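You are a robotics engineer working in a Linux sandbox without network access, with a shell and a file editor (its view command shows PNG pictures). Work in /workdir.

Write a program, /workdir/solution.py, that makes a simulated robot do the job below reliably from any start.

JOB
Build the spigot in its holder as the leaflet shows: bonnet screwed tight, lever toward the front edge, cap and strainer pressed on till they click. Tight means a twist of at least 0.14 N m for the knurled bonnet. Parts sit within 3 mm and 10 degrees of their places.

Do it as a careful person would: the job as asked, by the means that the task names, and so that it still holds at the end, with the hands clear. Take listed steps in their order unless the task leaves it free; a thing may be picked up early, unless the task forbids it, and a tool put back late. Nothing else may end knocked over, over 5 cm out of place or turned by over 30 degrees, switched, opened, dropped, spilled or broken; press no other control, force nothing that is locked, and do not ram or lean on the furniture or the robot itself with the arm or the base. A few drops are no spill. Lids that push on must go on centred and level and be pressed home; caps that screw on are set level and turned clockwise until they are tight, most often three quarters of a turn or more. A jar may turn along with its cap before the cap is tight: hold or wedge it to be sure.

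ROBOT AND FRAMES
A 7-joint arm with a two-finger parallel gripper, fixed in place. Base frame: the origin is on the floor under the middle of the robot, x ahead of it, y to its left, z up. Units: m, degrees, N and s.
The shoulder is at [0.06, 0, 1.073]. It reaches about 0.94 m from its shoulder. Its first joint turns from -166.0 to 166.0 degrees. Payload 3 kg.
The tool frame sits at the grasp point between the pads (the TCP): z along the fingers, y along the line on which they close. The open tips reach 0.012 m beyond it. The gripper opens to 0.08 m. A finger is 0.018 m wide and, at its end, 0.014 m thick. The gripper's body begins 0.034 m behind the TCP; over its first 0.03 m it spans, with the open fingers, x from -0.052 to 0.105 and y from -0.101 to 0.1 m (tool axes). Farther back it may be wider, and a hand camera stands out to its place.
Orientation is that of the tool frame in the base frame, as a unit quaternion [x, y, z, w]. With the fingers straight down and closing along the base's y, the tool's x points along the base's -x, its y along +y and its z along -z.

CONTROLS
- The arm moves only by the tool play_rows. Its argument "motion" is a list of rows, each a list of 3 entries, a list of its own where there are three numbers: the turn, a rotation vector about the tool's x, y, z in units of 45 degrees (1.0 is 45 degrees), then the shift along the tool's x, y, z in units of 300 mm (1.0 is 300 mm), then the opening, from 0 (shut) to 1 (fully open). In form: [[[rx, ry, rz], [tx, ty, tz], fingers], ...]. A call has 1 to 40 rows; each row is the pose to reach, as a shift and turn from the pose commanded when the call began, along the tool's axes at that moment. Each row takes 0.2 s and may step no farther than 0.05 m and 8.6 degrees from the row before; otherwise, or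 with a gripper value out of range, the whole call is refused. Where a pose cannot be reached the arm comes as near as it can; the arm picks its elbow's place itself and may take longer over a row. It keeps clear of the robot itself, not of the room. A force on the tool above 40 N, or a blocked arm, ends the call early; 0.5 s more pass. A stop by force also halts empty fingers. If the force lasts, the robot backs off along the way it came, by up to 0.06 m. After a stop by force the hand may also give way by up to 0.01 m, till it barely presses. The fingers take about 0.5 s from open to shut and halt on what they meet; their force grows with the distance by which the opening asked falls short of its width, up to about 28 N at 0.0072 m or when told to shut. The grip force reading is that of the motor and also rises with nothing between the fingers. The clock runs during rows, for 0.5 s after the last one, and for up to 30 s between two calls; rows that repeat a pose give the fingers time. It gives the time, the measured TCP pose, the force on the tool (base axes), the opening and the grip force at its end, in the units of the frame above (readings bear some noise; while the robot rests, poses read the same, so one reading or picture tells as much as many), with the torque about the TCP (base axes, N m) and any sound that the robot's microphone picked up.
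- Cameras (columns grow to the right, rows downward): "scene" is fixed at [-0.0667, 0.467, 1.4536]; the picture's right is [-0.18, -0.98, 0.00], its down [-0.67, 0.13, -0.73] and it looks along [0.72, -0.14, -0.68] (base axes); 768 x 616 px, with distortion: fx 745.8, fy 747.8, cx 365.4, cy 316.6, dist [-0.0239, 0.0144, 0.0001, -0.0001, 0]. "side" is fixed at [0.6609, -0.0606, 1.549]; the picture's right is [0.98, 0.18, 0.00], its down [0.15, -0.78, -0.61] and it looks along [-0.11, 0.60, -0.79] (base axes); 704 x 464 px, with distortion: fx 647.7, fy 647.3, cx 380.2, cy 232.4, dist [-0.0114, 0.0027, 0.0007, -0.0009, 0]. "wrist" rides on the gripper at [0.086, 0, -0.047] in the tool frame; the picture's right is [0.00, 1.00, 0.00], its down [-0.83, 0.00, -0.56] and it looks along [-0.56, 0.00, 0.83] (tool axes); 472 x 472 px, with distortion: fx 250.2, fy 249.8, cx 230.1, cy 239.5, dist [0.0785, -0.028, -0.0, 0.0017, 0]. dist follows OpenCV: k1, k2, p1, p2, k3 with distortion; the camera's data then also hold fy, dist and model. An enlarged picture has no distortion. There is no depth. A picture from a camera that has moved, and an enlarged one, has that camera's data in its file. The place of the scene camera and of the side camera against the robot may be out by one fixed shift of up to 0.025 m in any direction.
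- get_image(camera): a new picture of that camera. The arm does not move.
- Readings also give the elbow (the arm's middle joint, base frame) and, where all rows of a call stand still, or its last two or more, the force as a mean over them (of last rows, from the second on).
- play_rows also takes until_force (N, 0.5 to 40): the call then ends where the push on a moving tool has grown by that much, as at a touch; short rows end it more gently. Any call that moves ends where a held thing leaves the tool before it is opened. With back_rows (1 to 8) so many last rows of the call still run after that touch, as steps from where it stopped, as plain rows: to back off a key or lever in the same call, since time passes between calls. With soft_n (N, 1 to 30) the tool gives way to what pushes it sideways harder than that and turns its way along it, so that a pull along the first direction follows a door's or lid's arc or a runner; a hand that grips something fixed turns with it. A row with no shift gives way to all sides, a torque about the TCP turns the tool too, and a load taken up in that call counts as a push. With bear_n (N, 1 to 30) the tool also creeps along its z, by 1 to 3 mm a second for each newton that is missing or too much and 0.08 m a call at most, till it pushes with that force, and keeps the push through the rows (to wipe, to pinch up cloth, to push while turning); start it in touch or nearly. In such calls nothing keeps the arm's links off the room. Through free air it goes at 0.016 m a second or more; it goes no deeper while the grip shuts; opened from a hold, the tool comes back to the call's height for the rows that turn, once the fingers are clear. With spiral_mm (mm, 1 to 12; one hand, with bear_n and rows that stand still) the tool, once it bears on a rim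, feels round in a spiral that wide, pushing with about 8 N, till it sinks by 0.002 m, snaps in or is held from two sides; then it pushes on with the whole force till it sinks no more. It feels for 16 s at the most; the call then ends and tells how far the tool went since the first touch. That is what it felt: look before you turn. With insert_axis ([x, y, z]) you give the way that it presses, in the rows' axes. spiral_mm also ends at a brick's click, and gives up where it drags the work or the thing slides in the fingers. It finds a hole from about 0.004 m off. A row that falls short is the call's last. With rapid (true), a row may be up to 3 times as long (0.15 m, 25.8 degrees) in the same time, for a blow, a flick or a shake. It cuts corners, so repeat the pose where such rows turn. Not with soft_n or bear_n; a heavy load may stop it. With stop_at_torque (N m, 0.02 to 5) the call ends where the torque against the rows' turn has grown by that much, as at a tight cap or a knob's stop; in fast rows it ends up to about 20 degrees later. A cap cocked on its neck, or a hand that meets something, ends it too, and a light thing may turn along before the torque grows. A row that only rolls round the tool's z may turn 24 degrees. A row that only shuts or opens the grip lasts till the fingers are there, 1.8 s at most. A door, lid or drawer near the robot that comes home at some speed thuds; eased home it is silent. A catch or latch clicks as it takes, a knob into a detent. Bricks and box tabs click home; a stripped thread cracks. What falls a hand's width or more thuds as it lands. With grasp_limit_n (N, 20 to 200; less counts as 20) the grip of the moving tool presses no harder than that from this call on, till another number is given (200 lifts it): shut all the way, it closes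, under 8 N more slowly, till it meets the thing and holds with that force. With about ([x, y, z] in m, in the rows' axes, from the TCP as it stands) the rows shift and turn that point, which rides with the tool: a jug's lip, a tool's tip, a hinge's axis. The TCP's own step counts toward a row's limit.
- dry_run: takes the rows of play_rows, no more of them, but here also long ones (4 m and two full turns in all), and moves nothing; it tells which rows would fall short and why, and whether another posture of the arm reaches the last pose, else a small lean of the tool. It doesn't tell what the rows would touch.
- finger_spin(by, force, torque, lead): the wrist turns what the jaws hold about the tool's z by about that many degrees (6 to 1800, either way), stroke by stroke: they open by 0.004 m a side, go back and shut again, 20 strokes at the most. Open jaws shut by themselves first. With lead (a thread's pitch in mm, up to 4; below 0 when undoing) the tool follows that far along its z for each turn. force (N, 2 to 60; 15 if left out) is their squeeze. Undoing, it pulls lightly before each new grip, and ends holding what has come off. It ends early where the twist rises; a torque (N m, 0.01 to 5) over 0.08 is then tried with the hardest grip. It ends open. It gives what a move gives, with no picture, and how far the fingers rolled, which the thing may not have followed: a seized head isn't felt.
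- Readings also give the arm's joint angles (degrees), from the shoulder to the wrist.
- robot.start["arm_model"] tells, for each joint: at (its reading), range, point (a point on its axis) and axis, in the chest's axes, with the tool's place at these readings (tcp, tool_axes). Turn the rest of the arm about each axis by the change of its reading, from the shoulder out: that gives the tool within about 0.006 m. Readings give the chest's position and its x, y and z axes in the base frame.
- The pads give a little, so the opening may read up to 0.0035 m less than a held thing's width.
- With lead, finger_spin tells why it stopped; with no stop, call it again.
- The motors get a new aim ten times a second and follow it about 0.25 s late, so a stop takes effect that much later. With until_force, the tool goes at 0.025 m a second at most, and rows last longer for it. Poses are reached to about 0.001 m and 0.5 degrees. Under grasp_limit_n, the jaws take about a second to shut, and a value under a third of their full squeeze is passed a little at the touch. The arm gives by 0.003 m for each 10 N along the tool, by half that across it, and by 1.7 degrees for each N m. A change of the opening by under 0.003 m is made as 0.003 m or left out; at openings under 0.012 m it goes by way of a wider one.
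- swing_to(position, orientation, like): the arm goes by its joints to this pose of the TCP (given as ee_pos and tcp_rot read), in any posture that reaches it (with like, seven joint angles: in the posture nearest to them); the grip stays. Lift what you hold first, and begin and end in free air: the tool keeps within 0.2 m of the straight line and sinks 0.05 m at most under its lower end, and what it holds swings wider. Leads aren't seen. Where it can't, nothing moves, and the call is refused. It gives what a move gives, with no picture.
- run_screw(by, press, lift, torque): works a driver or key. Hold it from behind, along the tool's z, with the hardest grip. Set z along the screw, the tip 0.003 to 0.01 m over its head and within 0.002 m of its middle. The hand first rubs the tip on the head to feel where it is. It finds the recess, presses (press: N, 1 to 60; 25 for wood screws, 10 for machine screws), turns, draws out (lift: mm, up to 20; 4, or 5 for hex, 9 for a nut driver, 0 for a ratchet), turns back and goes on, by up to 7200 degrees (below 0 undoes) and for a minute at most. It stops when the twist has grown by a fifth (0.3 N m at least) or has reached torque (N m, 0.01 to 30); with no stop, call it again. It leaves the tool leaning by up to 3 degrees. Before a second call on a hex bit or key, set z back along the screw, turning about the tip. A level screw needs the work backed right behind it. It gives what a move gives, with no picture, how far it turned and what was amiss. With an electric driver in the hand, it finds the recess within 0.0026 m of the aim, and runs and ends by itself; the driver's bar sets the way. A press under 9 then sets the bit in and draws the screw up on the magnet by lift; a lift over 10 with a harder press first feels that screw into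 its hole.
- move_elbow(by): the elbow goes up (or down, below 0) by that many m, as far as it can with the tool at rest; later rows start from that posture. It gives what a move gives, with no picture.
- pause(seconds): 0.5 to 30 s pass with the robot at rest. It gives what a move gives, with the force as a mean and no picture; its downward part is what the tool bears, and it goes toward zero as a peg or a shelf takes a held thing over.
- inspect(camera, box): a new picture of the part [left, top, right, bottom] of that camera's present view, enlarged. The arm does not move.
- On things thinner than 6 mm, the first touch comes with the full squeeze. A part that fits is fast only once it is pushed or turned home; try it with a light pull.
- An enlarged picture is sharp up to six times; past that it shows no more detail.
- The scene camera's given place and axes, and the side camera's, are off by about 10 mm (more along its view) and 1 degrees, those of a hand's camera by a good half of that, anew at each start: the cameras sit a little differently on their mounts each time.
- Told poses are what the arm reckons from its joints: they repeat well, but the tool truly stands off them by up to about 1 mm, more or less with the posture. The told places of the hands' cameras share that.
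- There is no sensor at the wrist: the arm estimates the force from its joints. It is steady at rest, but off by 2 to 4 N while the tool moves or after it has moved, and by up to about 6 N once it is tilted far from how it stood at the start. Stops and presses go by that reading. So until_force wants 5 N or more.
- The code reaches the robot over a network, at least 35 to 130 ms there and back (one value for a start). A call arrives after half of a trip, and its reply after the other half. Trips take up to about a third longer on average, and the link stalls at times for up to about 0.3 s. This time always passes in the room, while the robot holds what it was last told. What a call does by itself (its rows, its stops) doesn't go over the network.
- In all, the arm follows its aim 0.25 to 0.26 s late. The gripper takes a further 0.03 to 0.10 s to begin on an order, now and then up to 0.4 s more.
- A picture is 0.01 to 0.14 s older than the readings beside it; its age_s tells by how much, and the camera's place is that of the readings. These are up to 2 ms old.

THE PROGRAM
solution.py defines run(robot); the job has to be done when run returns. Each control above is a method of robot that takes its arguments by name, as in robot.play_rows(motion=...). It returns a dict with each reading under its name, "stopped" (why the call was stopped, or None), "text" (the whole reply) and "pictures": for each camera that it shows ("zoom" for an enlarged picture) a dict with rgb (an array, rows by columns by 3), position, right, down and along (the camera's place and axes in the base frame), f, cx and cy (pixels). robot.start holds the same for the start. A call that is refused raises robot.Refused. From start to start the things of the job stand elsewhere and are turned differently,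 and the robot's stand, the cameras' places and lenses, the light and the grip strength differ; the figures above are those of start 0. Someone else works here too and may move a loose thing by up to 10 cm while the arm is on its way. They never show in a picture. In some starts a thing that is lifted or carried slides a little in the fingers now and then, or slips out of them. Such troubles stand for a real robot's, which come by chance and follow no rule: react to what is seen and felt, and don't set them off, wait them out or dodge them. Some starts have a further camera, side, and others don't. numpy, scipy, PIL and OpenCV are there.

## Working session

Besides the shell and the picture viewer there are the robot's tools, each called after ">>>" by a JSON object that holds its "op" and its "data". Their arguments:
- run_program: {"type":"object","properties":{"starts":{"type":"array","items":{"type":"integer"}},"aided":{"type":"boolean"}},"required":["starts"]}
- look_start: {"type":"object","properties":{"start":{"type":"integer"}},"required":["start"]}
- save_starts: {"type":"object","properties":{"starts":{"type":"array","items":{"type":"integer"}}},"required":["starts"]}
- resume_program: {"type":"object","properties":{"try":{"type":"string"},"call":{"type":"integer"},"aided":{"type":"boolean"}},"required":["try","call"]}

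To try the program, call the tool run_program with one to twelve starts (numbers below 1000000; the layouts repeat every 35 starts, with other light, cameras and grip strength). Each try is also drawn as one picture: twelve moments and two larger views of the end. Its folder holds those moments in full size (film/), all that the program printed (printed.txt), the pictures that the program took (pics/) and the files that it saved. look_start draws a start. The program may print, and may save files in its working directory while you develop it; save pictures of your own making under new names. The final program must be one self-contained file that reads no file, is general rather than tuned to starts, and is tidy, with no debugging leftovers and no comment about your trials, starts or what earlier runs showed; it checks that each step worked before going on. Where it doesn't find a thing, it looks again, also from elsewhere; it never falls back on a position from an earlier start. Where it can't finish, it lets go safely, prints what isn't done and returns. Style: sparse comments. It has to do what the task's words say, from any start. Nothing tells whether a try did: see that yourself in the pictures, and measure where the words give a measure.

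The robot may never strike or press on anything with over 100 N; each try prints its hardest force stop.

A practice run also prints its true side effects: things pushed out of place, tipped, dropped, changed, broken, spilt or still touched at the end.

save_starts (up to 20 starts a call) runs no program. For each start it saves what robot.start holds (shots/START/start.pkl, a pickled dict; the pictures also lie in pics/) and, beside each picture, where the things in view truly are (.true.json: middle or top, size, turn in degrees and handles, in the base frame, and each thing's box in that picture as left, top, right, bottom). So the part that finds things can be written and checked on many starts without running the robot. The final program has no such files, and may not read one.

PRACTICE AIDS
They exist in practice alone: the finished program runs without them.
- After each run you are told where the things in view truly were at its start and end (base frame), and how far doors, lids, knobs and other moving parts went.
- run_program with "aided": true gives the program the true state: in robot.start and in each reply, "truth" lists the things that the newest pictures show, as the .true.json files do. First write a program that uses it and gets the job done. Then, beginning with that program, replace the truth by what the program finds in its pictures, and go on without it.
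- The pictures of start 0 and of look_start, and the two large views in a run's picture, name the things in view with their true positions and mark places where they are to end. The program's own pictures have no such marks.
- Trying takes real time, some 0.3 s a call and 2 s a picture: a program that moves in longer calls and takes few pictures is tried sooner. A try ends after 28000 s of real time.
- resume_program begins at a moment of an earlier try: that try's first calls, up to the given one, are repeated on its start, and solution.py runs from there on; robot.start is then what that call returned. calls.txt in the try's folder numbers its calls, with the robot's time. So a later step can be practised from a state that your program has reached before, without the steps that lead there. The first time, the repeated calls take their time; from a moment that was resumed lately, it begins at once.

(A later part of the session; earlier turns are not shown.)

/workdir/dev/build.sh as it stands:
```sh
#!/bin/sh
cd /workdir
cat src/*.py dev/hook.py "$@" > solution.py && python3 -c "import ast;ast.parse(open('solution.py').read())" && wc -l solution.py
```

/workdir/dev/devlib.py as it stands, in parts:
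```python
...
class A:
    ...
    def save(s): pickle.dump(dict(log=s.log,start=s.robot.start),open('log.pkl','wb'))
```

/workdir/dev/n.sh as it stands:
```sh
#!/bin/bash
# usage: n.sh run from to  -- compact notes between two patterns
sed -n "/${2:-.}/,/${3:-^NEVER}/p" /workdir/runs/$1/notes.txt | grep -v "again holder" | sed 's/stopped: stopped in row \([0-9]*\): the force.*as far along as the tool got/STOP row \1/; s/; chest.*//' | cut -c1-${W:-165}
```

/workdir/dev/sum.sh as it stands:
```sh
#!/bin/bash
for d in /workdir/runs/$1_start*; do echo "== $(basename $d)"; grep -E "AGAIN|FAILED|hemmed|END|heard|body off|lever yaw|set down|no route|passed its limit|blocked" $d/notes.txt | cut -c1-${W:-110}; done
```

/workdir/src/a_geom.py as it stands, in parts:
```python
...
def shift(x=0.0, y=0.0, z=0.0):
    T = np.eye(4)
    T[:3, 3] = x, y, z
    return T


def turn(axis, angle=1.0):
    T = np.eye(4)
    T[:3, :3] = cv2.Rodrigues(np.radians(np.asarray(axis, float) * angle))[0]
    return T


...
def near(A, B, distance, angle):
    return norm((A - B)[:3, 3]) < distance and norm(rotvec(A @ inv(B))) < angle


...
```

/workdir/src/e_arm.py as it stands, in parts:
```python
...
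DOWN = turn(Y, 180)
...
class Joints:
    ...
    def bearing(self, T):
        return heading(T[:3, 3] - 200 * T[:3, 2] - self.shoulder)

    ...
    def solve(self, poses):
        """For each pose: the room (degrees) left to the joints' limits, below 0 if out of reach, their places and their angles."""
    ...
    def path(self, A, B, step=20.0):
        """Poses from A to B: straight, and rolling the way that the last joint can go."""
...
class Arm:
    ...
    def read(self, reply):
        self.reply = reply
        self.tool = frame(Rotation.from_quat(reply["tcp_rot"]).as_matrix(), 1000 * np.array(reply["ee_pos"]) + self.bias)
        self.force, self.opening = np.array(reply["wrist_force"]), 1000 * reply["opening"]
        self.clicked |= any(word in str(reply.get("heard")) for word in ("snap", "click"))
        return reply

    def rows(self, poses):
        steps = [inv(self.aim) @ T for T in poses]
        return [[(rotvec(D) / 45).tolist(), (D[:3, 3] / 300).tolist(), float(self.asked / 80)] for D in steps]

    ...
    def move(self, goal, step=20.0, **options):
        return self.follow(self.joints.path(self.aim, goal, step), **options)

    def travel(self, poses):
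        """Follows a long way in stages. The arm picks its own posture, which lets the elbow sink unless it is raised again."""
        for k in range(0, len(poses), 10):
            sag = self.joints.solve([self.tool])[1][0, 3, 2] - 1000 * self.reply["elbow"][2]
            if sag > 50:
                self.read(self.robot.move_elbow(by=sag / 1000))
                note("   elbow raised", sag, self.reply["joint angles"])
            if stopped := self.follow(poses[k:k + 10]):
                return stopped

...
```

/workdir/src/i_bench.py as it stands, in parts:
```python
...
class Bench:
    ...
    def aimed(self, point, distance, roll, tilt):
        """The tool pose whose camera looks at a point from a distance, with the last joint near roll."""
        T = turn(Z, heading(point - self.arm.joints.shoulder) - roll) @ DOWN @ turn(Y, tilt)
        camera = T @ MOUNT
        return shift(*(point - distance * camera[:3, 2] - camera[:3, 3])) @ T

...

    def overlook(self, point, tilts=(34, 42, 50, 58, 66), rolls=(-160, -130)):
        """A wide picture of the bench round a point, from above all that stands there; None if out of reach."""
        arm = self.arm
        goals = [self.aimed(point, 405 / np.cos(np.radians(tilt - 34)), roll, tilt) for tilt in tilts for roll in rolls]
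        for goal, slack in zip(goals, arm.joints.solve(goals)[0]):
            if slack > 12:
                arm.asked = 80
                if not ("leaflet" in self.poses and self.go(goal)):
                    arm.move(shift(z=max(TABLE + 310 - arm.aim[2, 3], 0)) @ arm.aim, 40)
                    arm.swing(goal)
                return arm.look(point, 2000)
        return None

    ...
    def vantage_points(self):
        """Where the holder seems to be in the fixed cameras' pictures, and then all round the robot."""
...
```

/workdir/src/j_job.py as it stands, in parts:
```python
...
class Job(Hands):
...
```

```bash
cd /workdir; W=150 dev/sum.sh 047 | grep -v "lever yaw\|heard snap\|body off"; cat runs/047_start14/calls.txt; grep -h "elbow" runs/047_start14/notes.txt; for s in 4 20 21 22 23 24 25; do echo $s $(grep -c "elbow raised" runs/047_start$s/notes.txt); done
```

```text
== 047_start14
c7 FAILED Traceback (most recent call last):
c9 END cpu 1 real 9
== 047_start20
c34 hemmed in seal
c44 seal set down at [-120.0 -85.0 5.4 | z -0.144 0.057 0.988 yaw 159.3] settles [-120.0 -85.0 2.3 | z 0.001 -0.001 1.000 yaw 159.4]
c183 FAILED Traceback (most recent call last):
c184 END cpu 83 real 356
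== 047_start21
c37 hemmed in seal
c46 seal set down at [-120.0 -145.0 4.7 | z -0.114 0.104 0.988 yaw 139.8] settles [-120.0 -145.0 2.3 | z 0.004 0.000 1.000 yaw 139.8]
c54 hemmed in gasket
c64 gasket set down at [-99.9 -65.0 15.4 | z 0.881 -0.474 -0.003 yaw -118.9] settles [-99.9 -65.0 15.4 | z 0.881 -0.474 -0.003 yaw -118.9]
c185 FAILED Traceback (most recent call last):
c186 END cpu 105 real 412
== 047_start22
c35 hemmed in seal
c47 seal set down at [-160.0 -145.0 4.6 | z -0.008 -0.158 0.987 yaw 85.2] settles [-160.0 -145.0 2.3 | z 0.001 -0.001 1.000 yaw 85.1]
c54 hemmed in strainer
c376 FAILED Traceback (most recent call last):
c376    no route [824.0 -110.4 845.6 | z -0.117 0.125 -0.985 yaw 135.0] [824.0 -110.4 959.3 | z -0.117 0.125 -0.985 yaw 135.0]
c376 END cpu 133 real 708
== 047_start23
c276 AGAIN the cap is not where it was
c296    heard thud in play_rows
c296 AGAIN the cap has left the fingers
c317 cap set down at [-78.4 -153.4 12.3 | z -0.172 0.930 -0.326 yaw -40.4] settles [-78.4 -153.8 8.2 | z -0.182 0.983 -0.001 yaw 10.3]
c325 AGAIN the cap had to be set down first
c342 cap set down at [-86.9 -150.8 8.2 | z 0.768 0.640 -0.001 yaw -50.4] settles [-86.9 -150.8 8.2 | z 0.768 0.640 -0.001 yaw -50.4]
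c347 AGAIN the cap had to be set down first
c358 cap set down at [-71.0 -144.9 8.2 | z -1.000 -0.007 0.000 yaw 90.5] settles [-71.0 -144.9 8.2 | z -1.000 -0.007 0.000 yaw 90.5]
c365 AGAIN the cap had to be set down first
c421 cap set down at [-86.9 -139.2 8.2 | z 0.769 -0.640 0.000 yaw -129.7] settles [-86.9 -139.2 8.2 | z 0.769 -0.640 0.000 yaw -129.7]
c424 FAILED Traceback (most recent call last):
c424 cap set down at [-86.9 -139.2 8.2 | z 0.769 -0.640 0.000 yaw -129.7] settles [-86.9 -139.2 8.2 | z 0.769 -0.640 0.000 yaw -129.7]
c427 END cpu 176 real 860
== 047_start24
c42 AGAIN the body has left the fingers
c43    heard thud, thud in play_rows
c390 FAILED Traceback (most recent call last):
c391 END cpu 2787 real 3693
== 047_start25
c37 hemmed in seal
c49 seal set down at [-140.0 -45.0 5.4 | z -0.121 -0.099 0.988 yaw 40.1] settles [-140.0 -45.0 2.3 | z 0.000 -0.000 1.000 yaw 40.1]
c58 hemmed in strainer
c69 strainer set down at [-33.1 -112.8 11.5 | z -0.495 -0.869 -0.000 yaw 148.7] settles [-33.1 -112.8 11.5 | z -0.495 -0.869 -0.000 yaw 148.7]
c159    stopped: stopped in row 2: the force on the tool passed its limit at 40 N (the readings are from after the stop); the commanded pose is now th
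c194 AGAIN the fingers met something beside the seal
c388 gasket set down at [-160.0 -145.0 15.8 | z 0.109 -0.994 -0.000 yaw 6.3] settles [-160.0 -145.0 15.8 | z 0.109 -0.994 -0.000 yaw 6.3]
c395 AGAIN the gasket would not go in
c399 AGAIN the gasket is not where it was
c468 AGAIN the strainer is not where it was
c485 AGAIN the strainer is not where it was
c502 AGAIN the strainer is not where it was
c519 AGAIN the strainer is not where it was
c536 AGAIN the strainer is not where it was
c547 FAILED Traceback (most recent call last):
c549 END cpu 423 real 1255
== 047_start4
c36 hemmed in seal
c48 seal set down at [-20.0 -145.0 4.8 | z 0.038 -0.152 0.988 yaw 104.6] settles [-20.0 -145.0 2.3 | z 0.001 -0.000 1.000 yaw 104.7]
c477 END cpu 168 real 847
1 1.2 s play_rows
2 4.8 s play_rows
3 5.7 s move_elbow
4 9.4 s play_rows
5 10.3 s move_elbow
6 11.6 s play_rows
7 12.5 s move_elbow
8 13.4 s move_elbow
9 14.4 s play_rows
c3    elbow raised 89.41 [48.3, -48.4, 58.7, 142.9, 34.7, 58.5, 19.7]
c5    elbow raised 243.68 [22.7, -80.0, 71.3, 143.7, 69.4, 61.4, -71.5]
c7    elbow raised 289.01 [19.1, -88.2, 71.4, 143.5, 75.9, 66.8, -80.9]
c8    elbow raised 289.01 [19.1, -88.3, 71.4, 143.5, 75.9, 66.8, -80.9]
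4 1
20 0
21 0
22 0
23 8
24 1
25 3
```

```bash
cd /workdir; dev/n.sh 047_start24 "DONE prepare" | grep -v "stayed\|try \|spot .* None" | head -24; echo; dev/n.sh 047_start23 "DONE lever" | grep -v "stayed\|try \|spot .* None" | head -30
```

```text
c31 DONE prepare
c31 body plan lean 0 roll -67 G [0.0 -0.0 35.2 | z -0.000 0.000 -1.000 yaw -30.0] 34.10
c34 body lies [218.5 371.3 739.7 | z 0.001 -0.001 1.000 yaw -15.5] 0.77 change [-0.54 1.04 0.18 | 0.1 0.1 0.4] #20
c34 body plan lean 0 roll -68 G [0.0 -0.0 35.2 | z -0.000 0.000 -1.000 yaw -30.0] 34.10
c37 body lies [218.5 371.4 739.9 | z -0.001 -0.002 1.000 yaw -15.5] 0.73 change [-0.11 0.10 0.22 | 0.1 -0.0 -0.1] #21
c41 in hand [-0.2 -0.5 35.8 | z 0.005 0.006 -1.000 yaw -29.9] 0.76 change [-0.4, -0.1, -0.0] [0.2, -0.5, 0.1] open 33.70 27.60 #22
c41 body deliver lean 0 roll -83 drop 0.0
c42    stopped: stopped in row 7: the held thing left the tool; the commanded pose is now the measured one [2.4, -0.7, 0.2]
c42 AGAIN the body has left the fingers
c43    heard thud, thud in play_rows
c62 examined body [-33.95 -84.36 0.02 | 0.0 0.0 -0.5] None 0.45
c71    elbow raised 52.95 [88.9, 26.8, -21.6, 115.0, 15.4, 44.2, 1.1]
c73 examined body [-0.00 0.00 0.00 | 0.0 0.0 -0.5] None 0.45
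c83 examined body [-155.01 -85.00 0.13 | 0.0 0.0 -0.5] None 0.45
c93 examined body [167.25 -11.73 -0.15 | 0.0 0.0 -0.5] None 0.45
c103 examined body [145.43 39.85 -0.12 | 0.0 0.0 -0.5] None 0.45
c113 examined body [123.62 91.43 -0.10 | 0.0 0.0 -0.5] None 0.45
c120 examined body [-270.01 20.00 0.24 | 0.0 0.0 -0.5] None 0.45
c124 examined body [-365.01 -35.00 0.31 | 0.0 0.0 -0.5] None 0.45
c145 examined body [-60.01 -45.00 0.05 | 0.0 0.0 -0.5] None 0.45
c154 examined body [-230.01 70.00 0.20 | 0.0 0.0 -0.5] None 0.45
c178 examined body [-320.01 200.00 0.29 | 0.0 0.0 -0.5] None 0.45
c202 examined body [-135.01 -115.00 0.11 | 0.0 0.0 -0.5] None 0.45
c212 examined body [-150.01 -155.00 0.12 | 0.0 0.0 -0.5] None 0.45

c274 DONE lever
c274 cap plan lean 0 roll -39 G [-0.0 -0.0 14.0 | z 0.000 0.000 -1.000 yaw -90.0] 17.00
c276 cap lies [418.91 394.04 739.56 | -0.2 -0.1 -3.6] 0.01 change [0.07 1.74 0.02 | -0.0 0.0 -0.0] #123
c276 AGAIN the cap is not where it was
c284 spot [105.00 -170.00 14.00 | -0.0 0.0 0.6] cap 0.84 #129
c284 cap plan lean 0 roll -35 G [-0.0 -0.0 14.0 | z 0.000 0.000 -1.000 yaw -105.0] 17.00
c288 cap lies [485.86 364.14 739.47 | 0.2 0.2 0.3] 0.89 change [0.21 0.41 0.17 | 0.1 0.2 0.3] #130
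c288 cap plan lean 0 roll -35 G [-0.0 -0.0 14.0 | z 0.000 0.000 -1.000 yaw -105.0] 17.00
c291 cap lies [486.06 363.97 739.32 | 0.2 -0.0 0.3] 0.93 change [0.17 -0.14 -0.14 | 0.2 -0.0 0.0] #131
c295 in hand [-0.2 0.1 13.8 | z 0.004 -0.003 -1.000 yaw -105.1] 0.84 change [-0.1, -0.0, -0.0] [-0.1, -0.2, -0.0] open 16.00 36.90 #132
c295 cap deliver lean 0 roll -38 drop 1.5
c296    heard thud in play_rows
c296    stopped: stopped in row 8: the held thing left the tool; the commanded pose is now the measured one [-1.7, 0.2, -0.6]
c296 AGAIN the cap has left the fingers
c300 spot [70.00 -135.00 14.00 | -0.0 0.0 0.6] cap 0.84 #134
c308 examined cap [68.53 -135.16 0.22 | -0.0 0.0 0.6] [452.5 418.0 751.9 | z 0.004 0.003 -1.000 yaw -177.5] 0.91 #135
c308 cap plan lean 45 roll 36 G [-5.2 0.0 -3.2 | z 0.707 0.000 0.707 yaw 0.0] 17.00
c310 cap lies [452.7 418.3 751.6 | z 0.004 0.003 -1.000 yaw -177.5] 0.88 change [-0.21 0.30 0.22 | 0.0 -0.0 0.0] #138
c310 cap plan lean 45 roll 48 G [-2.3 -0.6 -0.3 | z 0.683 0.183 0.707 yaw 15.0] 17.00
c313 cap lies [452.3 418.0 754.0 | z 0.002 -0.001 -1.000 yaw -177.5] 0.55 change [0.40 -0.29 0.27 | 0.1 -0.1 -0.0] #139
c317 in hand [-0.9 0.1 3.6 | z -0.706 -0.002 0.708 yaw -20.4] 0.88 change [-2.0, -0.1, 1.5] [0.0, -0.3, 0.1] open 16.00 36.90 #140
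c317 cap set down at [-78.4 -153.4 12.3 | z -0.172 0.930 -0.326 yaw -40.4] settles [-78.4 -153.8 8.2 | z -0.182 0.983 -0.001 yaw 10.3]
c321 in hand [-1.0 0.1 3.6 | z -0.706 -0.003 0.709 yaw -20.4] 0.88 change [-0.1, -0.0, 0.1] [0.0, 0.1, 0.0] open 16.00 37.00 #141
c325 AGAIN the cap had to be set down first
c325 cap plan lean 20 roll -216 G [-6.8 -1.8 11.2 | z 0.908 0.243 -0.342 yaw 15.0] 17.00
c330 cap lies [307.4 400.9 747.5 | z -0.169 0.984 -0.059 yaw -2.9] 0.65 change [0.47 -2.28 -0.74 | -0.7 3.3 -0.0] #142
c330 cap plan lean 3 roll -40 G [-4.6 -1.2 11.0 | z 0.966 0.259 0.000 yaw 15.0] 17.00
c335 cap lies [307.2 401.6 747.9 | z -0.167 0.983 -0.072 yaw -5.5] 0.86 change [0.32 0.20 0.75 | -0.1 0.7 0.0] #143
c335 cap plan lean 4 roll -39 G [-4.6 -1.2 11.0 | z 0.966 0.259 0.000 yaw 15.0] 17.00
c338 cap lies [307.0 401.4 747.9 | z -0.167 0.983 -0.070 yaw -5.0] 0.90 change [0.51 0.30 -0.07 | 0.0 -0.1 0.0] #144
```

```bash
cd /workdir; grep -h -B1 "elbow raised" runs/047_start23/notes.txt runs/047_start25/notes.txt runs/047_start4/notes.txt | cut -c1-150; grep -A12 FAILED runs/047_start25/notes.txt | grep "in [a-z_]*$" | tr -d '\n'; python3 - <<'E'
import pickle
d=pickle.load(open('runs/047_start23/log.pkl','rb'))
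for v in d['views'][138:175:2]: print(v['call'], v['joints'], v['tool'][:3,3].round())
E
```

```text
c387 cap deliver lean 63 roll -68 drop 1.5
c388    elbow raised 186.38 [3.2, 73.2, 52.7, 83.8, -154.0, -33.1, 69.3]
--
c390 cap deliver lean 63 roll -68 drop 1.5
c391    elbow raised 190.51 [2.2, 73.9, 57.5, 81.8, -163.8, -32.9, 78.6]
--
c405 cap deliver lean 63 roll -68 drop 1.5
c406    elbow raised 181.64 [4.0, 71.6, 50.6, 84.7, -150.1, -33.0, 66.3]
--
c408 cap deliver lean 63 roll -68 drop 1.5
c409    elbow raised 192.10 [2.0, 74.1, 57.1, 81.9, -162.2, -33.0, 76.9]
--
c421 cap set down at [-86.9 -139.2 8.2 | z 0.769 -0.640 0.000 yaw -129.7] settles [-86.9 -139.2 8.2 | z 0.769 -0.640 0.000 yaw -129.7]
c422    elbow raised 179.44 [4.0, 71.1, 49.5, 85.6, -146.8, -32.8, 63.4]
c424    elbow raised 146.70 [2.9, 58.3, 49.2, 94.2, -156.2, -32.9, 119.8]
--
c424 cap set down at [-86.9 -139.2 8.2 | z 0.769 -0.640 0.000 yaw -129.7] settles [-86.9 -139.2 8.2 | z 0.769 -0.640 0.000 yaw -129.7]
c425    elbow raised 146.64 [2.9, 58.4, 49.2, 94.2, -156.2, -32.9, 119.8]
c427    elbow raised 134.16 [4.8, 54.8, 44.2, 97.4, -148.4, -32.4, 119.8]
--
c542 strainer on rest [-23.8 -57.9 17.7 | z 1.000 -0.001 -0.018 yaw -180.0] 0.62 #219
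c545    elbow raised 246.29 [163.6, -83.7, -92.2, 123.3, -90.9, 83.5, -102.4]
c547    elbow raised 262.61 [163.7, -87.3, -90.8, 123.1, -92.8, 87.5, -92.1]
--

c548    elbow raised 262.69 [163.7, -87.3, -90.8, 123.1, -92.8, 87.5, -92.1]
--
c358 gasket deliver lean 65 roll 128 drop 20.0
c362    elbow raised 50.37 [-24.5, 42.2, 20.7, 101.0, 95.8, 37.8, 39.7]
  File "solution.py", line 2110, in run  File "solution.py", line 2027, in build  File "solution.py", line 2004, in persist  File "solution.py", line 1982, in fit  File "solution.py", line 1976, in locate310 [35.0, 55.3, 2.3, 76.6, 21.7, 87.1, 25.6] [490. 420. 787.]
317 [35.3, 47.2, 2.0, 94.0, 32.1, 74.2, 30.4] [455. 418. 780.]
330 [40.2, 28.9, 23.2, 124.6, -30.9, 49.7, -192.9] [299. 429. 796.]
338 [57.3, 26.5, 1.6, 136.6, -10.1, 20.1, -31.6] [305. 414. 764.]
344 [65.4, 24.7, -4.9, 139.4, 6.7, 16.0, 14.4] [305. 411. 772.]
351 [67.5, 21.2, -7.2, 138.4, 9.5, 22.9, 12.8] [306. 413. 797.]
358 [66.0, 24.5, -5.8, 136.7, 10.0, 23.0, 11.8] [305. 412. 777.]
367 [102.6, 26.3, -29.5, 140.0, -81.8, 31.6, -25.8] [265. 411. 787.]
374 [92.4, 26.5, -29.5, 138.9, -73.2, 16.9, -42.0] [293. 411. 780.]
378 [3.6, 66.5, 46.6, 92.6, -137.6, -32.5, 55.7] [371. 534. 878.]
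380 [3.6, 66.5, 46.6, 92.6, -137.6, -32.5, 55.7] [371. 534. 878.]
385 [3.3, 74.2, 52.6, 83.3, -154.5, -33.0, 69.0] [391. 543. 863.]
390 [2.2, 73.9, 57.5, 81.7, -163.9, -33.0, 78.7] [399. 547. 886.]
394 [-1.2, 71.4, 56.1, 92.0, -156.0, -27.9, 70.1] [369. 534. 879.]
396 [-1.2, 71.4, 56.1, 92.0, -156.0, -27.9, 70.1] [369. 534. 879.]
403 [4.1, 72.5, 50.5, 84.3, -150.5, -32.9, 65.9] [390. 543. 864.]
408 [2.1, 74.1, 57.2, 81.9, -162.3, -33.0, 76.9] [399. 546. 886.]
412 [-1.2, 71.5, 56.0, 92.0, -155.4, -28.0, 69.7] [369. 535. 879.]
414 [-1.2, 71.5, 56.0, 92.0, -155.4, -28.0, 69.7] [369. 535. 879.]
```

View /workdir/runs/047_start23/film.png

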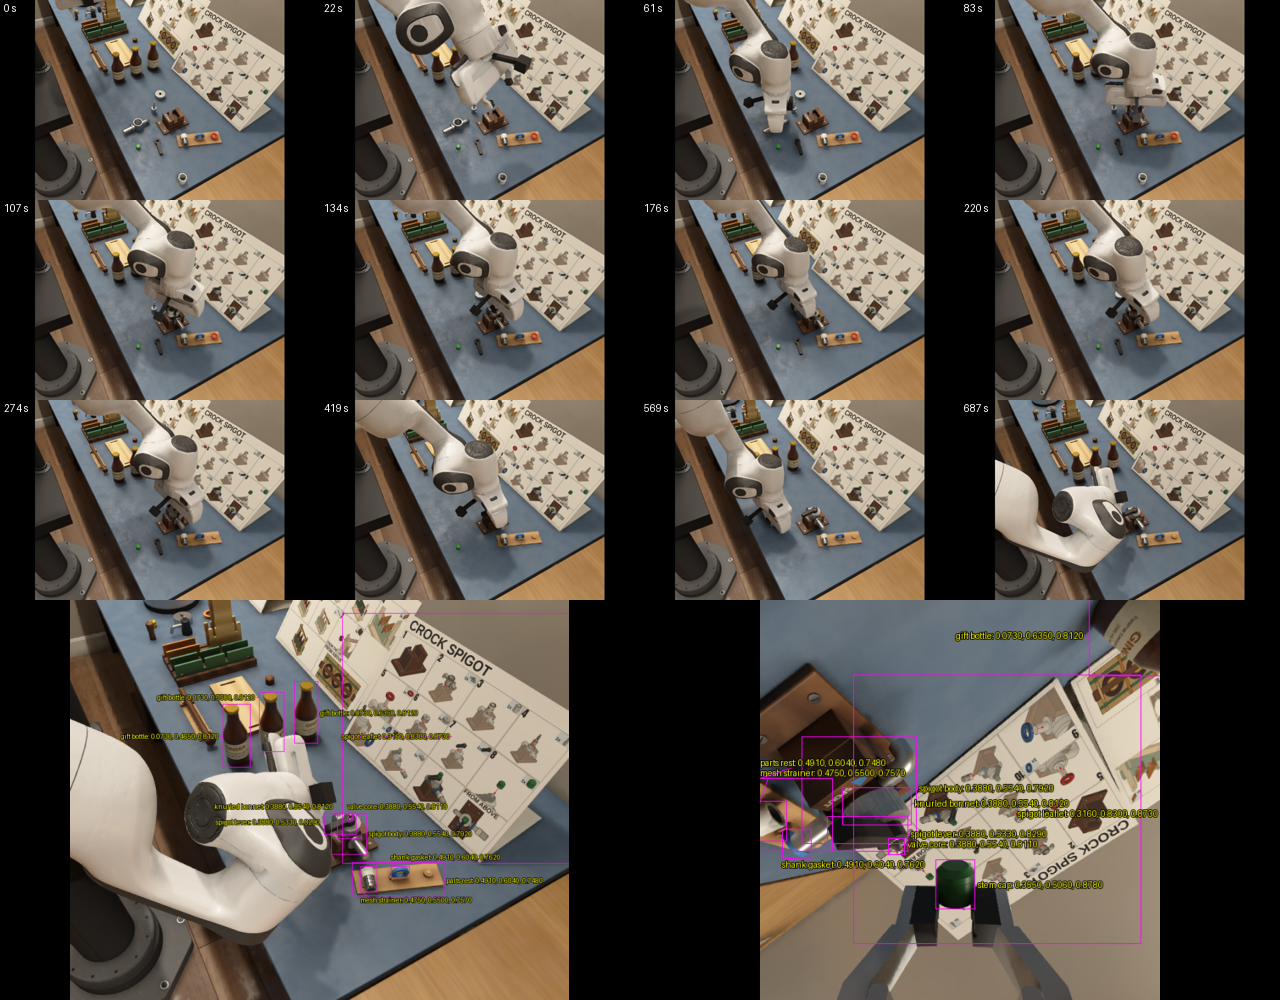

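```bash
cd /workdir; cat > dev/run_e1.py <<'E'


def run(robot):
    job = Job(robot); arm = job.arm; J = arm.joints
    def show(tag): print(tag, np.round(arm.reply['joint angles']).tolist(), arm.reply['elbow'], 'canon', J.solve([arm.tool])[2][0].round().tolist())
    def swing(goal, like):
        try:
            r = arm.read(arm.robot.swing_to(position=((goal[:3, 3] - arm.bias) / 1000).tolist(), orientation=Rotation.from_matrix(goal[:3, :3]).as_quat().tolist(), like=list(map(float, like))))
            arm.aim = arm.tool; show('swung'); return True
        except robot.Refused as e: print('refused', e)
    def elbow(by):
        r = arm.read(arm.robot.move_elbow(by=by)); show(f'elbow {by}'); print('   ', r['stopped'], r['text'][-200:].replace('\n', '; ') if by == 0.15 else '')
    def upright(bearing, r, z, roll): return shift(*J.shoulder[:2], z) @ turn(Z, bearing) @ shift(r) @ turn(Z, -roll) @ DOWN
    show('start')
    b = J.bearing(arm.tool)
    arm.move(upright(b, 420, 1095, 30)); show('rolled')
    elbow(0.15); elbow(0.05); elbow(0.05); elbow(-0.05); elbow(0.05)
    g = upright(b, 420, 1095, 30); swing(g, J.solve([g])[2][0])
    g = upright(b - 30, 450, 1100, -40); swing(g, J.solve([g])[2][0])
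    elbow(-0.05); elbow(-0.1); elbow(0.15)
    for roll in (-180, -40, 100, -40):
        arm.move(upright(b - 30, 450, 1100, roll)); show(f'roll {roll}')
    for bb in (b - 90, b, b - 30):
        arm.move(upright(bb, 450, 1100, -40)); show(f'bearing {bb}')
    r = robot.dry_run(motion=arm.rows(J.path(arm.aim, upright(b - 30, 950, 1100, -40), 100))); print(r.keys(), r['text'])
    r = robot.dry_run(motion=arm.rows(J.path(arm.aim, upright(b - 30, 550, 1100, -40), 100))); print(r['text'])
E
dev/build.sh dev/run_e1.py
```

```text
2129 solution.py
```

>>> {"op": "run_program", "data": {"starts": [14], "aided": true}}

```text
start 14: the program crashed; ended at 17 s after 13 calls; force stops 0; side effects: none; picture: runs/048_start14/film.png
truly, at the start (base frame, m): spigot body middle [0.048, 0.653, 0.758], turned 12.0 degrees; valve liner middle [0.16, 0.639, 0.755], turned -30.0 degrees; valve core middle [0.067, 0.561, 0.773], turned -139.0 degrees; stem seal middle [0.359, 0.805, 0.755], turned 11.0 degrees; spigot lever middle [0.287, 0.555, 0.746], turned 88.0 degrees; shank gasket middle [0.37, 0.751, 0.762], turned -79.0 degrees; knurled bonnet middle [0.097, 0.728, 0.75], turned -42.0 degrees; stem cap middle [0.404, 0.585, 0.748], turned -18.0 degrees; mesh strainer middle [0.385, 0.696, 0.757], turned 178.0 degrees; gift bottle middle [-0.077, 0.615, 0.812], turned -25.0 degrees; carrying handle middle [-0.245, 0.576, 0.761], turned 90.0 degrees; handle rest middle [-0.245, 0.575, 0.749], turned 0.0 degrees
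truly, at the end (base frame, m): spigot body middle [0.048, 0.653, 0.758], turned 12.0 degrees; valve liner middle [0.16, 0.639, 0.755], turned -30.0 degrees; valve core middle [0.067, 0.561, 0.773], turned -139.0 degrees; stem seal middle [0.359, 0.805, 0.755], turned 11.0 degrees; spigot lever middle [0.287, 0.555, 0.746], turned 88.0 degrees; shank gasket middle [0.37, 0.751, 0.762], turned -79.0 degrees; knurled bonnet middle [0.097, 0.728, 0.75], turned -42.0 degrees; stem cap middle [0.404, 0.585, 0.748], turned -18.0 degrees; mesh strainer middle [0.385, 0.696, 0.757], turned 178.0 degrees; gift bottle middle [-0.077, 0.615, 0.812], turned -25.0 degrees; carrying handle middle [-0.245, 0.576, 0.761], turned 90.0 degrees; gift bottle middle [-0.077, 0.7, 0.812], turned 0.0 degrees; handle rest middle [-0.245, 0.575, 0.749], turned 0.0 degrees
.0, 7.0] [-0.0482, -0.105, 1.3628] canon [122.0, -23.0, 0.0, 139.0, 0.0, 64.0, 30.0]
    None 
elbow 0.05 [68.0, -36.0, 47.0, 138.0, 27.0, 70.0, 7.0] [-0.0482, -0.105, 1.3628] canon [122.0, -23.0, 0.0, 139.0, 0.0, 64.0, 30.0]
    None 
elbow -0.05 [52.0, -49.0, 57.0, 136.0, 40.0, 79.0, -4.0] [-0.122, -0.1211, 1.3147] canon [122.0, -23.0, 0.0, 139.0, 0.0, 64.0, 30.0]
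    None 
elbow 0.05 [68.0, -36.0, 47.0, 138.0, 27.0, 70.0, 7.0] [-0.0489, -0.105, 1.3621] canon [122.0, -23.0, 0.0, 139.0, 0.0, 64.0, 30.0]
    None 
refused it found no way there; nothing moved
refused it found no way there; nothing moved
elbow -0.05 [52.0, -49.0, 57.0, 136.0, 41.0, 79.0, -4.0] [-0.1249, -0.1232, 1.3132] canon [122.0, -23.0, -0.0, 139.0, -0.0, 64.0, 30.0]
    None 
elbow -0.1 [37.0, -70.0, 61.0, 134.0, 55.0, 95.0, -16.0] [-0.2091, -0.1121, 1.2201] canon [122.0, -23.0, -0.0, 139.0, -0.0, 64.0, 30.0]
    None 
elbow 0.15 [65.0, -38.0, 50.0, 138.0, 29.0, 72.0, 5.0] [-0.0611, -0.1089, 1.356] canon [122.0, -23.0, -0.0, 139.0, -0.0, 64.0, 30.0]
    None les: [64.7, -37.6, 49.5, 137.6, 29.3, 71.5, 5.4]; elbow: [-0.0611, -0.1089, 1.356]; chest position: [0.0001, 0.0004, 1.0731]; chest axes: [[1.0, 0.0, -0.0001], [0.0, 1.0, -0.0001], [0.0001, 0.0001, 1.0]]
Traceback (most recent call last):
  File "solution.py", line 2125, in run
    arm.move(upright(b - 30, 450, 1100, roll)); show(f'roll {roll}')
    ~~~~~~~~^^^^^^^^^^^^^^^^^^^^^^^^^^^^^^^^^^
  File "solution.py", line 713, in move
    return self.follow(self.joints.path(self.aim, goal, step), **options)
           ~~~~~~~~~~~^^^^^^^^^^^^^^^^^^^^^^^^^^^^^^^^^^^^^^^^^^^^^^^^^^^
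  File "solution.py", line 708, in follow
    stopped = self.play(poses[k:k + 20] + poses[-1:] * (k + 20 >= len(poses)), **options)
  File "solution.py", line 699, in play
    reply = self.read(self.robot.play_rows(motion=self.rows(poses), **options))
                      ~~~~~~~~~~~~~~~~~~~~^^^^^^^^^^^^^^^^^^^^^^^^^^^^^^^^^^^^
  File "solution.py", line 2089, in call
    r = f(**kw); _CALLS[0] += 1
Refused: row 1 steps farther than a row can; nothing moved
```

```bash
cd /workdir; cat runs/048_start14/printed.txt | cut -c1-400
```

```text
start [62.0, -39.0, 51.0, 137.0, 31.0, 72.0, 96.0] [-0.0699, -0.1111, 1.3509] canon [122.0, -23.0, 0.0, 139.0, 0.0, 64.0, 119.0]
rolled [68.0, -36.0, 47.0, 138.0, 27.0, 70.0, 7.0] [-0.0482, -0.105, 1.3628] canon [122.0, -23.0, 0.0, 139.0, 0.0, 64.0, 30.0]
elbow 0.15 [68.0, -36.0, 47.0, 138.0, 27.0, 70.0, 7.0] [-0.0482, -0.105, 1.3628] canon [122.0, -23.0, 0.0, 139.0, 0.0, 64.0, 30.0]
    None 70.4, 7.4]; elbow: [-0.0482, -0.105, 1.3628]; out of reach, approached as far as the arm can: row 1; chest position: [-0.0, 0.0003, 1.0731]; chest axes: [[1.0, 0.0, 0.0], [0.0, 1.0, 0.0], [0.0, 0.0, 1.0]]
elbow 0.05 [68.0, -36.0, 47.0, 138.0, 27.0, 70.0, 7.0] [-0.0482, -0.105, 1.3628] canon [122.0, -23.0, 0.0, 139.0, 0.0, 64.0, 30.0]
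    None 
elbow 0.05 [68.0, -36.0, 47.0, 138.0, 27.0, 70.0, 7.0] [-0.0482, -0.105, 1.3628] canon [122.0, -23.0, 0.0, 139.0, 0.0, 64.0, 30.0]
    None 
elbow -0.05 [52.0, -49.0, 57.0, 136.0, 40.0, 79.0, -4.0] [-0.122, -0.1211, 1.3147] canon [122.0, -23.0, 0.0, 139.0, 0.0, 64.0, 30.0]
    None 
elbow 0.05 [68.0, -36.0, 47.0, 138.0, 27.0, 70.0, 7.0] [-0.0489, -0.105, 1.3621] canon [122.0, -23.0, 0.0, 139.0, 0.0, 64.0, 30.0]
    None 
refused it found no way there; nothing moved
refused it found no way there; nothing moved
elbow -0.05 [52.0, -49.0, 57.0, 136.0, 41.0, 79.0, -4.0] [-0.1249, -0.1232, 1.3132] canon [122.0, -23.0, -0.0, 139.0, -0.0, 64.0, 30.0]
    None 
elbow -0.1 [37.0, -70.0, 61.0, 134.0, 55.0, 95.0, -16.0] [-0.2091, -0.1121, 1.2201] canon [122.0, -23.0, -0.0, 139.0, -0.0, 64.0, 30.0]
    None 
elbow 0.15 [65.0, -38.0, 50.0, 138.0, 29.0, 72.0, 5.0] [-0.0611, -0.1089, 1.356] canon [122.0, -23.0, -0.0, 139.0, -0.0, 64.0, 30.0]
    None les: [64.7, -37.6, 49.5, 137.6, 29.3, 71.5, 5.4]; elbow: [-0.0611, -0.1089, 1.356]; chest position: [0.0001, 0.0004, 1.0731]; chest axes: [[1.0, 0.0, -0.0001], [0.0, 1.0, -0.0001], [0.0001, 0.0001, 1.0]]
Traceback (most recent call last):
  File "solution.py", line 2125, in run
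    arm.move(upright(b - 30, 450, 1100, roll)); show(f'roll {roll}')
    ~~~~~~~~^^^^^^^^^^^^^^^^^^^^^^^^^^^^^^^^^^
  File "solution.py", line 713, in move
    return self.follow(self.joints.path(self.aim, goal, step), **options)
           ~~~~~~~~~~~^^^^^^^^^^^^^^^^^^^^^^^^^^^^^^^^^^^^^^^^^^^^^^^^^^^
  File "solution.py", line 708, in follow
    stopped = self.play(poses[k:k + 20] + poses[-1:] * (k + 20 >= len(poses)), **options)
  File "solution.py", line 699, in play
    reply = self.read(self.robot.play_rows(motion=self.rows(poses), **options))
                      ~~~~~~~~~~~~~~~~~~~~^^^^^^^^^^^^^^^^^^^^^^^^^^^^^^^^^^^^
  File "solution.py", line 2089, in call
    r = f(**kw); _CALLS[0] += 1
Refused: row 1 steps farther than a row can; nothing moved
```

```bash
cd /workdir; python3 - <<'E'
import pickle,glob,numpy as np
for s in range(35):
    d=pickle.load(open(f'shots/{s}/start.pkl','rb')); p=d['pictures']
    print(s,{k:np.round(v['position'],2).tolist() for k,v in p.items() if k!='wrist'}, np.round(d['joint angles'][:3]), d['arm_model']['range'][0])
print(d['text'][:1500] if 'text' in d else d.keys())
E
head -2 runs/048_start14/calls.txt; ls runs/048_start14 runs/048_start14/film
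```

```text
0 {'scene': [-0.07, 0.47, 1.45], 'side': [0.66, -0.06, 1.55]} [ 12. -29.  -0.] [-164.0, 164.0]
1 {'scene': [1.07, 0.31, 1.44], 'side': [1.68, 0.14, 1.84]} [ 22. -36.   0.] [-164.0, 164.0]
2 {'scene': [1.04, 0.12, 1.32], 'side': [-0.29, 0.33, 1.42]} [52. -4.  0.] [-164.0, 164.0]
3 {'scene': [0.97, 0.23, 1.37], 'side': [-0.25, 0.34, 1.32]} [ 67. -28.   1.] [-164.0, 164.0]
4 {'scene': [0.07, 0.2, 1.39], 'side': [0.89, -0.84, 1.6]} [-12. -23.  -2.] [-164.0, 164.0]
5 {'scene': [0.08, 0.14, 1.53], 'side': [1.04, 0.28, 1.53]} [ 10. -29.   1.] [-164.0, 164.0]
6 {'scene': [0.59, -0.33, 1.3], 'side': [-0.21, 0.5, 1.32]} [ 40. -17.   0.] [-164.0, 164.0]
7 {'scene': [-0.18, 0.3, 1.5], 'side': [0.9, 0.21, 1.5]} [18. -7.  0.] [-164.0, 164.0]
8 {'scene': [0.92, -0.06, 1.54], 'side': [-0.07, 0.39, 1.55]} [  0. -36.  -1.] [-164.0, 164.0]
9 {'scene': [1.06, 0.29, 1.31], 'side': [1.36, -0.27, 1.88]} [ 67. -10.  21.] [-164.0, 164.0]
10 {'scene': [1.01, -0.6, 1.79], 'side': [-0.2, 0.27, 1.34]} [48. -0.  0.] [-164.0, 164.0]
11 {'scene': [0.86, 0.12, 1.57], 'side': [1.31, -0.22, 2.07]} [ 69. -11.   0.] [-164.0, 164.0]
12 {'scene': [0.99, 0.0, 1.35], 'side': [1.48, -0.4, 1.74]} [58. -4.  0.] [-164.0, 164.0]
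13 {'scene': [-0.16, 0.21, 1.41], 'side': [0.97, 0.16, 1.41]} [ 15. -13.   0.] [-164.0, 164.0]
14 {'scene': [0.71, 0.39, 1.47], 'side': [-0.42, 0.79, 1.51]} [ 62. -39.  51.] [-164.0, 164.0]
15 {'scene': [0.99, 0.19, 1.47], 'side': [0.03, 0.81, 1.47]} [ 73. -15.  11.] [-164.0, 164.0]
16 {'scene': [-0.19, 0.37, 1.51], 'side': [0.88, 0.46, 1.42]} [32. -8.  0.] [-164.0, 164.0]
17 {'scene': [1.25, 0.2, 1.32], 'side': [1.88, 0.03, 1.69]} [  9. -19.   0.] [-164.0, 164.0]
18 {'scene': [-0.36, 0.56, 1.35], 'side': [0.26, -0.09, 1.42]} [74. -8. 10.] [-164.0, 164.0]
19 {'scene': [0.93, 0.18, 1.37], 'side': [-0.16, -0.03, 1.37]} [ 76. -12.   0.] [-164.0, 164.0]
20 {'scene': [0.68, 0.12, 1.6], 'side': [-0.05, 0.78, 1.61]} [ 66. -34.  29.] [-164.0, 164.0]
21 {'scene': [1.29, 0.05, 1.64], 'side': [-0.09, 0.29, 1.43]} [ 29. -16.   0.] [-164.0, 164.0]
22 {'scene': [1.16, -0.55, 1.41], 'side': [1.16, -1.21, 1.89]} [ 12. -14. -27.] [-164.0, 164.0]
23 {'scene': [0.79, 0.24, 1.49], 'side': [-0.21, 0.69, 1.49]} [ 62. -25.  38.] [-164.0, 164.0]
24 {'scene': [0.93, 0.28, 1.42], 'side': [-0.36, 0.38, 1.42]} [ 27. -17.   0.] [-164.0, 164.0]
25 {'scene': [0.83, 0.27, 1.54], 'side': [0.1, 0.86, 1.57]} [67. -8.  0.] [-164.0, 164.0]
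26 {'scene': [-0.07, 0.53, 1.42], 'side': [0.85, -0.43, 1.64]} [ 23. -26.   2.] [-164.0, 164.0]
27 {'scene': [0.68, -0.25, 1.52], 'side': [0.03, 0.46, 1.52]} [ -2. -22.  -2.] [-164.0, 164.0]
28 {'scene': [0.88, 0.13, 1.53], 'side': [0.07, 0.13, 1.53]} [32. -8.  0.] [-164.0, 164.0]
29 {'scene': [-0.26, 0.24, 1.35], 'side': [0.99, 0.08, 1.35]} [ 16. -34.   1.] [-164.0, 164.0]
30 {'scene': [1.05, 0.1, 1.44], 'side': [-0.02, 0.21, 1.44]} [ 47. -19.   0.] [-164.0, 164.0]
31 {'scene': [0.85, -0.02, 1.46], 'side': [1.28, -0.4, 1.94]} [ 18. -39.  -6.] [-164.0, 164.0]
32 {'scene': [0.93, 0.14, 1.5], 'side': [-0.15, 0.36, 1.45]} [ 26. -35.  -3.] [-164.0, 164.0]
33 {'scene': [-0.24, 0.24, 1.4], 'side': [0.95, 0.3, 1.4]} [ 32. -22.   1.] [-164.0, 164.0]
34 {'scene': [0.77, 0.13, 1.57], 'side': [1.35, -0.41, 1.82]} [ 77. -34.   1.] [-164.0, 164.0]
time_s: 0.0
ee_pos: [0.1325, 0.3581, 1.1058]
tcp_rot: [0.0, 1.0, 0.0, 0.0]
wrist_force: [0.0, 0.0, 0.0]
moment: [0.0, 0.0, 0.0]
opening: 0.08
grasp_force: 0.2
joint angles: [77.1, -34.2, 1.3, 146.3, 0.8, 67.9, 77.9]
elbow: [0.0342, -0.1062, 1.3811]
chest position: [-0.0, -0.0002, 1.073]
chest axes: [[1.0, 0.0, 0.0], [0.0, 1.0, 0.0], [0.0, 0.0, 1.0]]
1 3.2 s play_rows
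2 4.1 s move_elbow
runs/048_start14:
calls.txt
film
film.png
notes.txt
pics
printed.txt
solution.py

runs/048_start14/film:
00_0s.png
01_0s.png
02_6s.png
03_6s.png
04_6s.png
05_11s.png
06_11s.png
07_16s.png
08_16s.png
09_16s.png
10_17s.png
11_17s.png
```

>>> {"op": "look_start", "data": {"start": 14}}

```text
time_s: 0.0
ee_pos: [-0.1632, 0.3569, 1.0949]
tcp_rot: [0.0, 1.0, 0.0, 0.0]
wrist_force: [0.0, 0.0, 0.0]
moment: [0.0, 0.0, 0.0]
opening: 0.08
grasp_force: 0.0
joint angles: [62.5, -39.0, 51.2, 137.3, 31.0, 72.4, 96.1]
elbow: [-0.0699, -0.1111, 1.3509]
chest position: [-0.0, 0.0003, 1.0731]
chest axes: [[1.0, -0.0004, 0.0], [0.0004, 1.0, 0.0], [0.0, 0.0, 1.0]]
pictures: runs/049_start14/pics/000_scene.png, runs/049_start14/pics/000_wrist.png, runs/049_start14/pics/000_side.png
```

```bash
cd /workdir; python3 - <<'E'
from PIL import Image
ims=[Image.open(f) for f in ['runs/049_start14/pics/000_scene.png','runs/049_start14/pics/000_side.png','shots/22/pics/000_side.png','shots/10/pics/000_scene.png']]
W=Image.new('RGB',(1400,1000))
for k,im in enumerate(ims):
    im=im.convert('RGB'); im.thumbnail((700,500)); W.paste(im,(700*(k%2),500*(k//2)))
W.save('v/m1.png')
E
```

```text
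(no output)
```

View /workdir/v/m1.png

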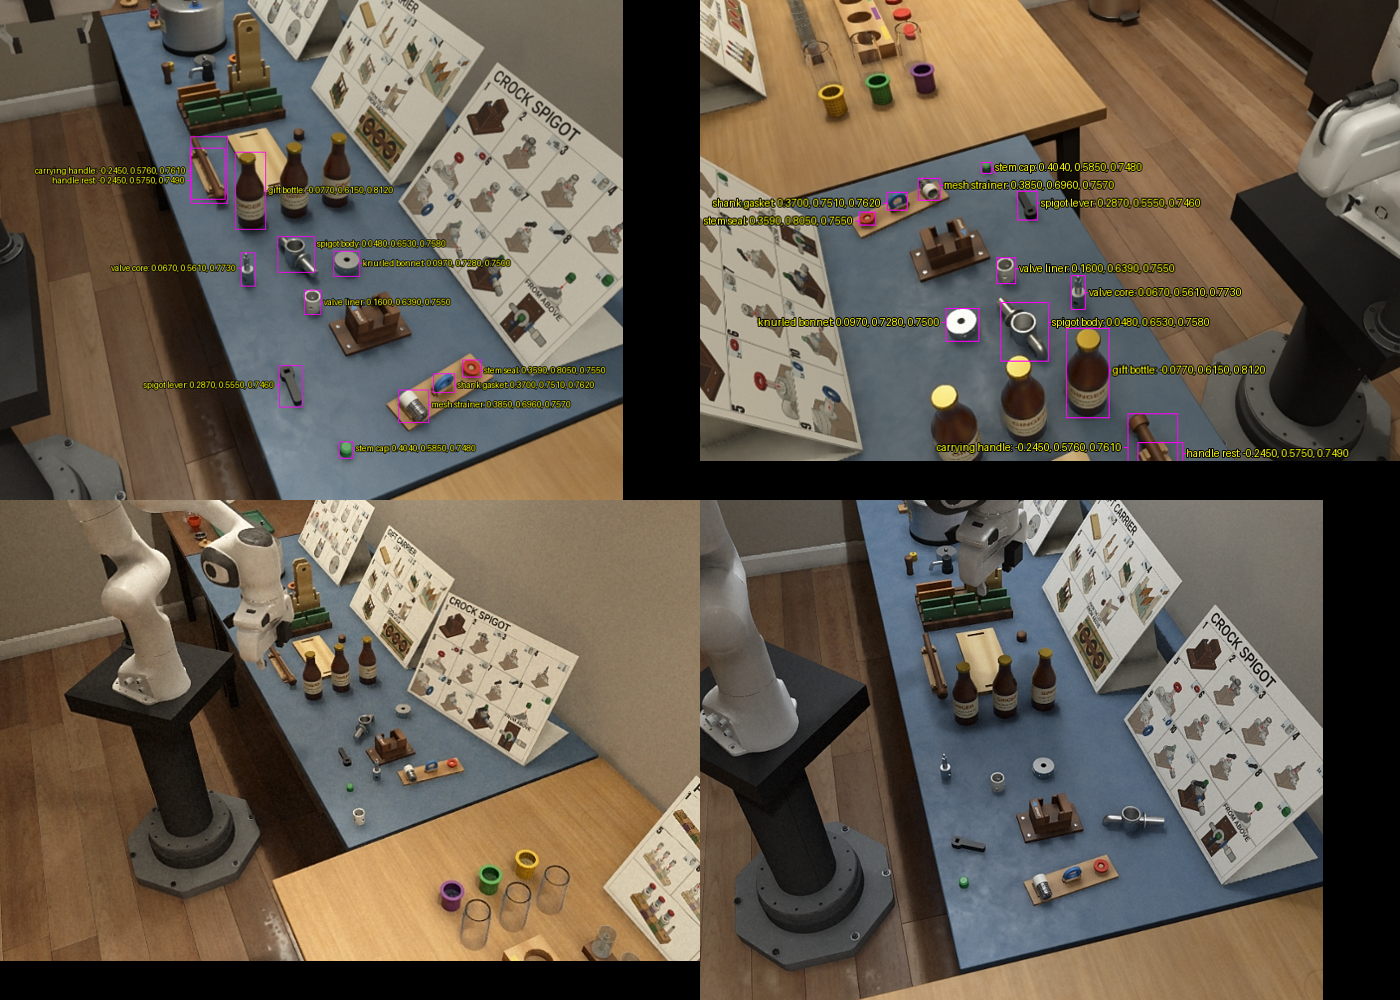

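```bash
cd /workdir; cat > dev/run_e1.py <<'E'


def run(robot):
    job = Job(robot); arm = job.arm; J = arm.joints
    def show(tag): print(tag, np.round(arm.reply['joint angles']).tolist(), arm.reply['elbow'], 'canon', J.solve([arm.tool])[2][0].round().tolist())
    def swing(goal, like):
        try:
            r = arm.read(arm.robot.swing_to(position=((goal[:3, 3] - arm.bias) / 1000).tolist(), orientation=Rotation.from_matrix(goal[:3, :3]).as_quat().tolist(), **(dict(like=list(map(float, like))) if like is not None else {})))
            arm.aim = arm.tool; show('swung'); return True
        except robot.Refused as e: print('refused', e)
    def elbow(by):
        r = arm.read(arm.robot.move_elbow(by=by)); show(f'elbow {by}')
    def upright(bearing, r, z, roll): return shift(*J.shoulder[:2], z) @ turn(Z, bearing) @ shift(r) @ turn(Z, -roll) @ DOWN
    def dry(tag, goal):
        r = robot.dry_run(motion=arm.rows(J.path(arm.aim, goal, 60))); print('dry', tag, r['text'][:500].replace('\n', '; '))
    def move(tag, goal):
        try: arm.move(goal); show(tag + ' ' + str(near(arm.tool, goal, 3, 2)))
        except robot.Refused: show(tag + ' refused')
    point = next(job.vantage_points())
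    goal = job.aimed(point, 405 / np.cos(np.radians(24)), -160, 58)
    print(goal.round(2))
    dry('overlook', goal)
    b = J.bearing(arm.tool)
    dry('b-30', upright(b - 30, 450, 1100, -40)); dry('b-30 roll-180', upright(b - 30, 450, 1100, -180)); dry('b roll-180', upright(b, 420, 1100, -180))
    move('b-60', upright(b - 60, 480, 1100, 0)); elbow(0.02); elbow(0.02)
    g = upright(b - 60, 480, 1100, -40); swing(g, J.solve([g])[2][0])
    move('b', upright(b, 420, 1095, 30)); elbow(0.02); elbow(0.02)
    dry('overlook', goal)
    swing(goal, None)
E
dev/build.sh dev/run_e1.py
```

```text
2132 solution.py
```

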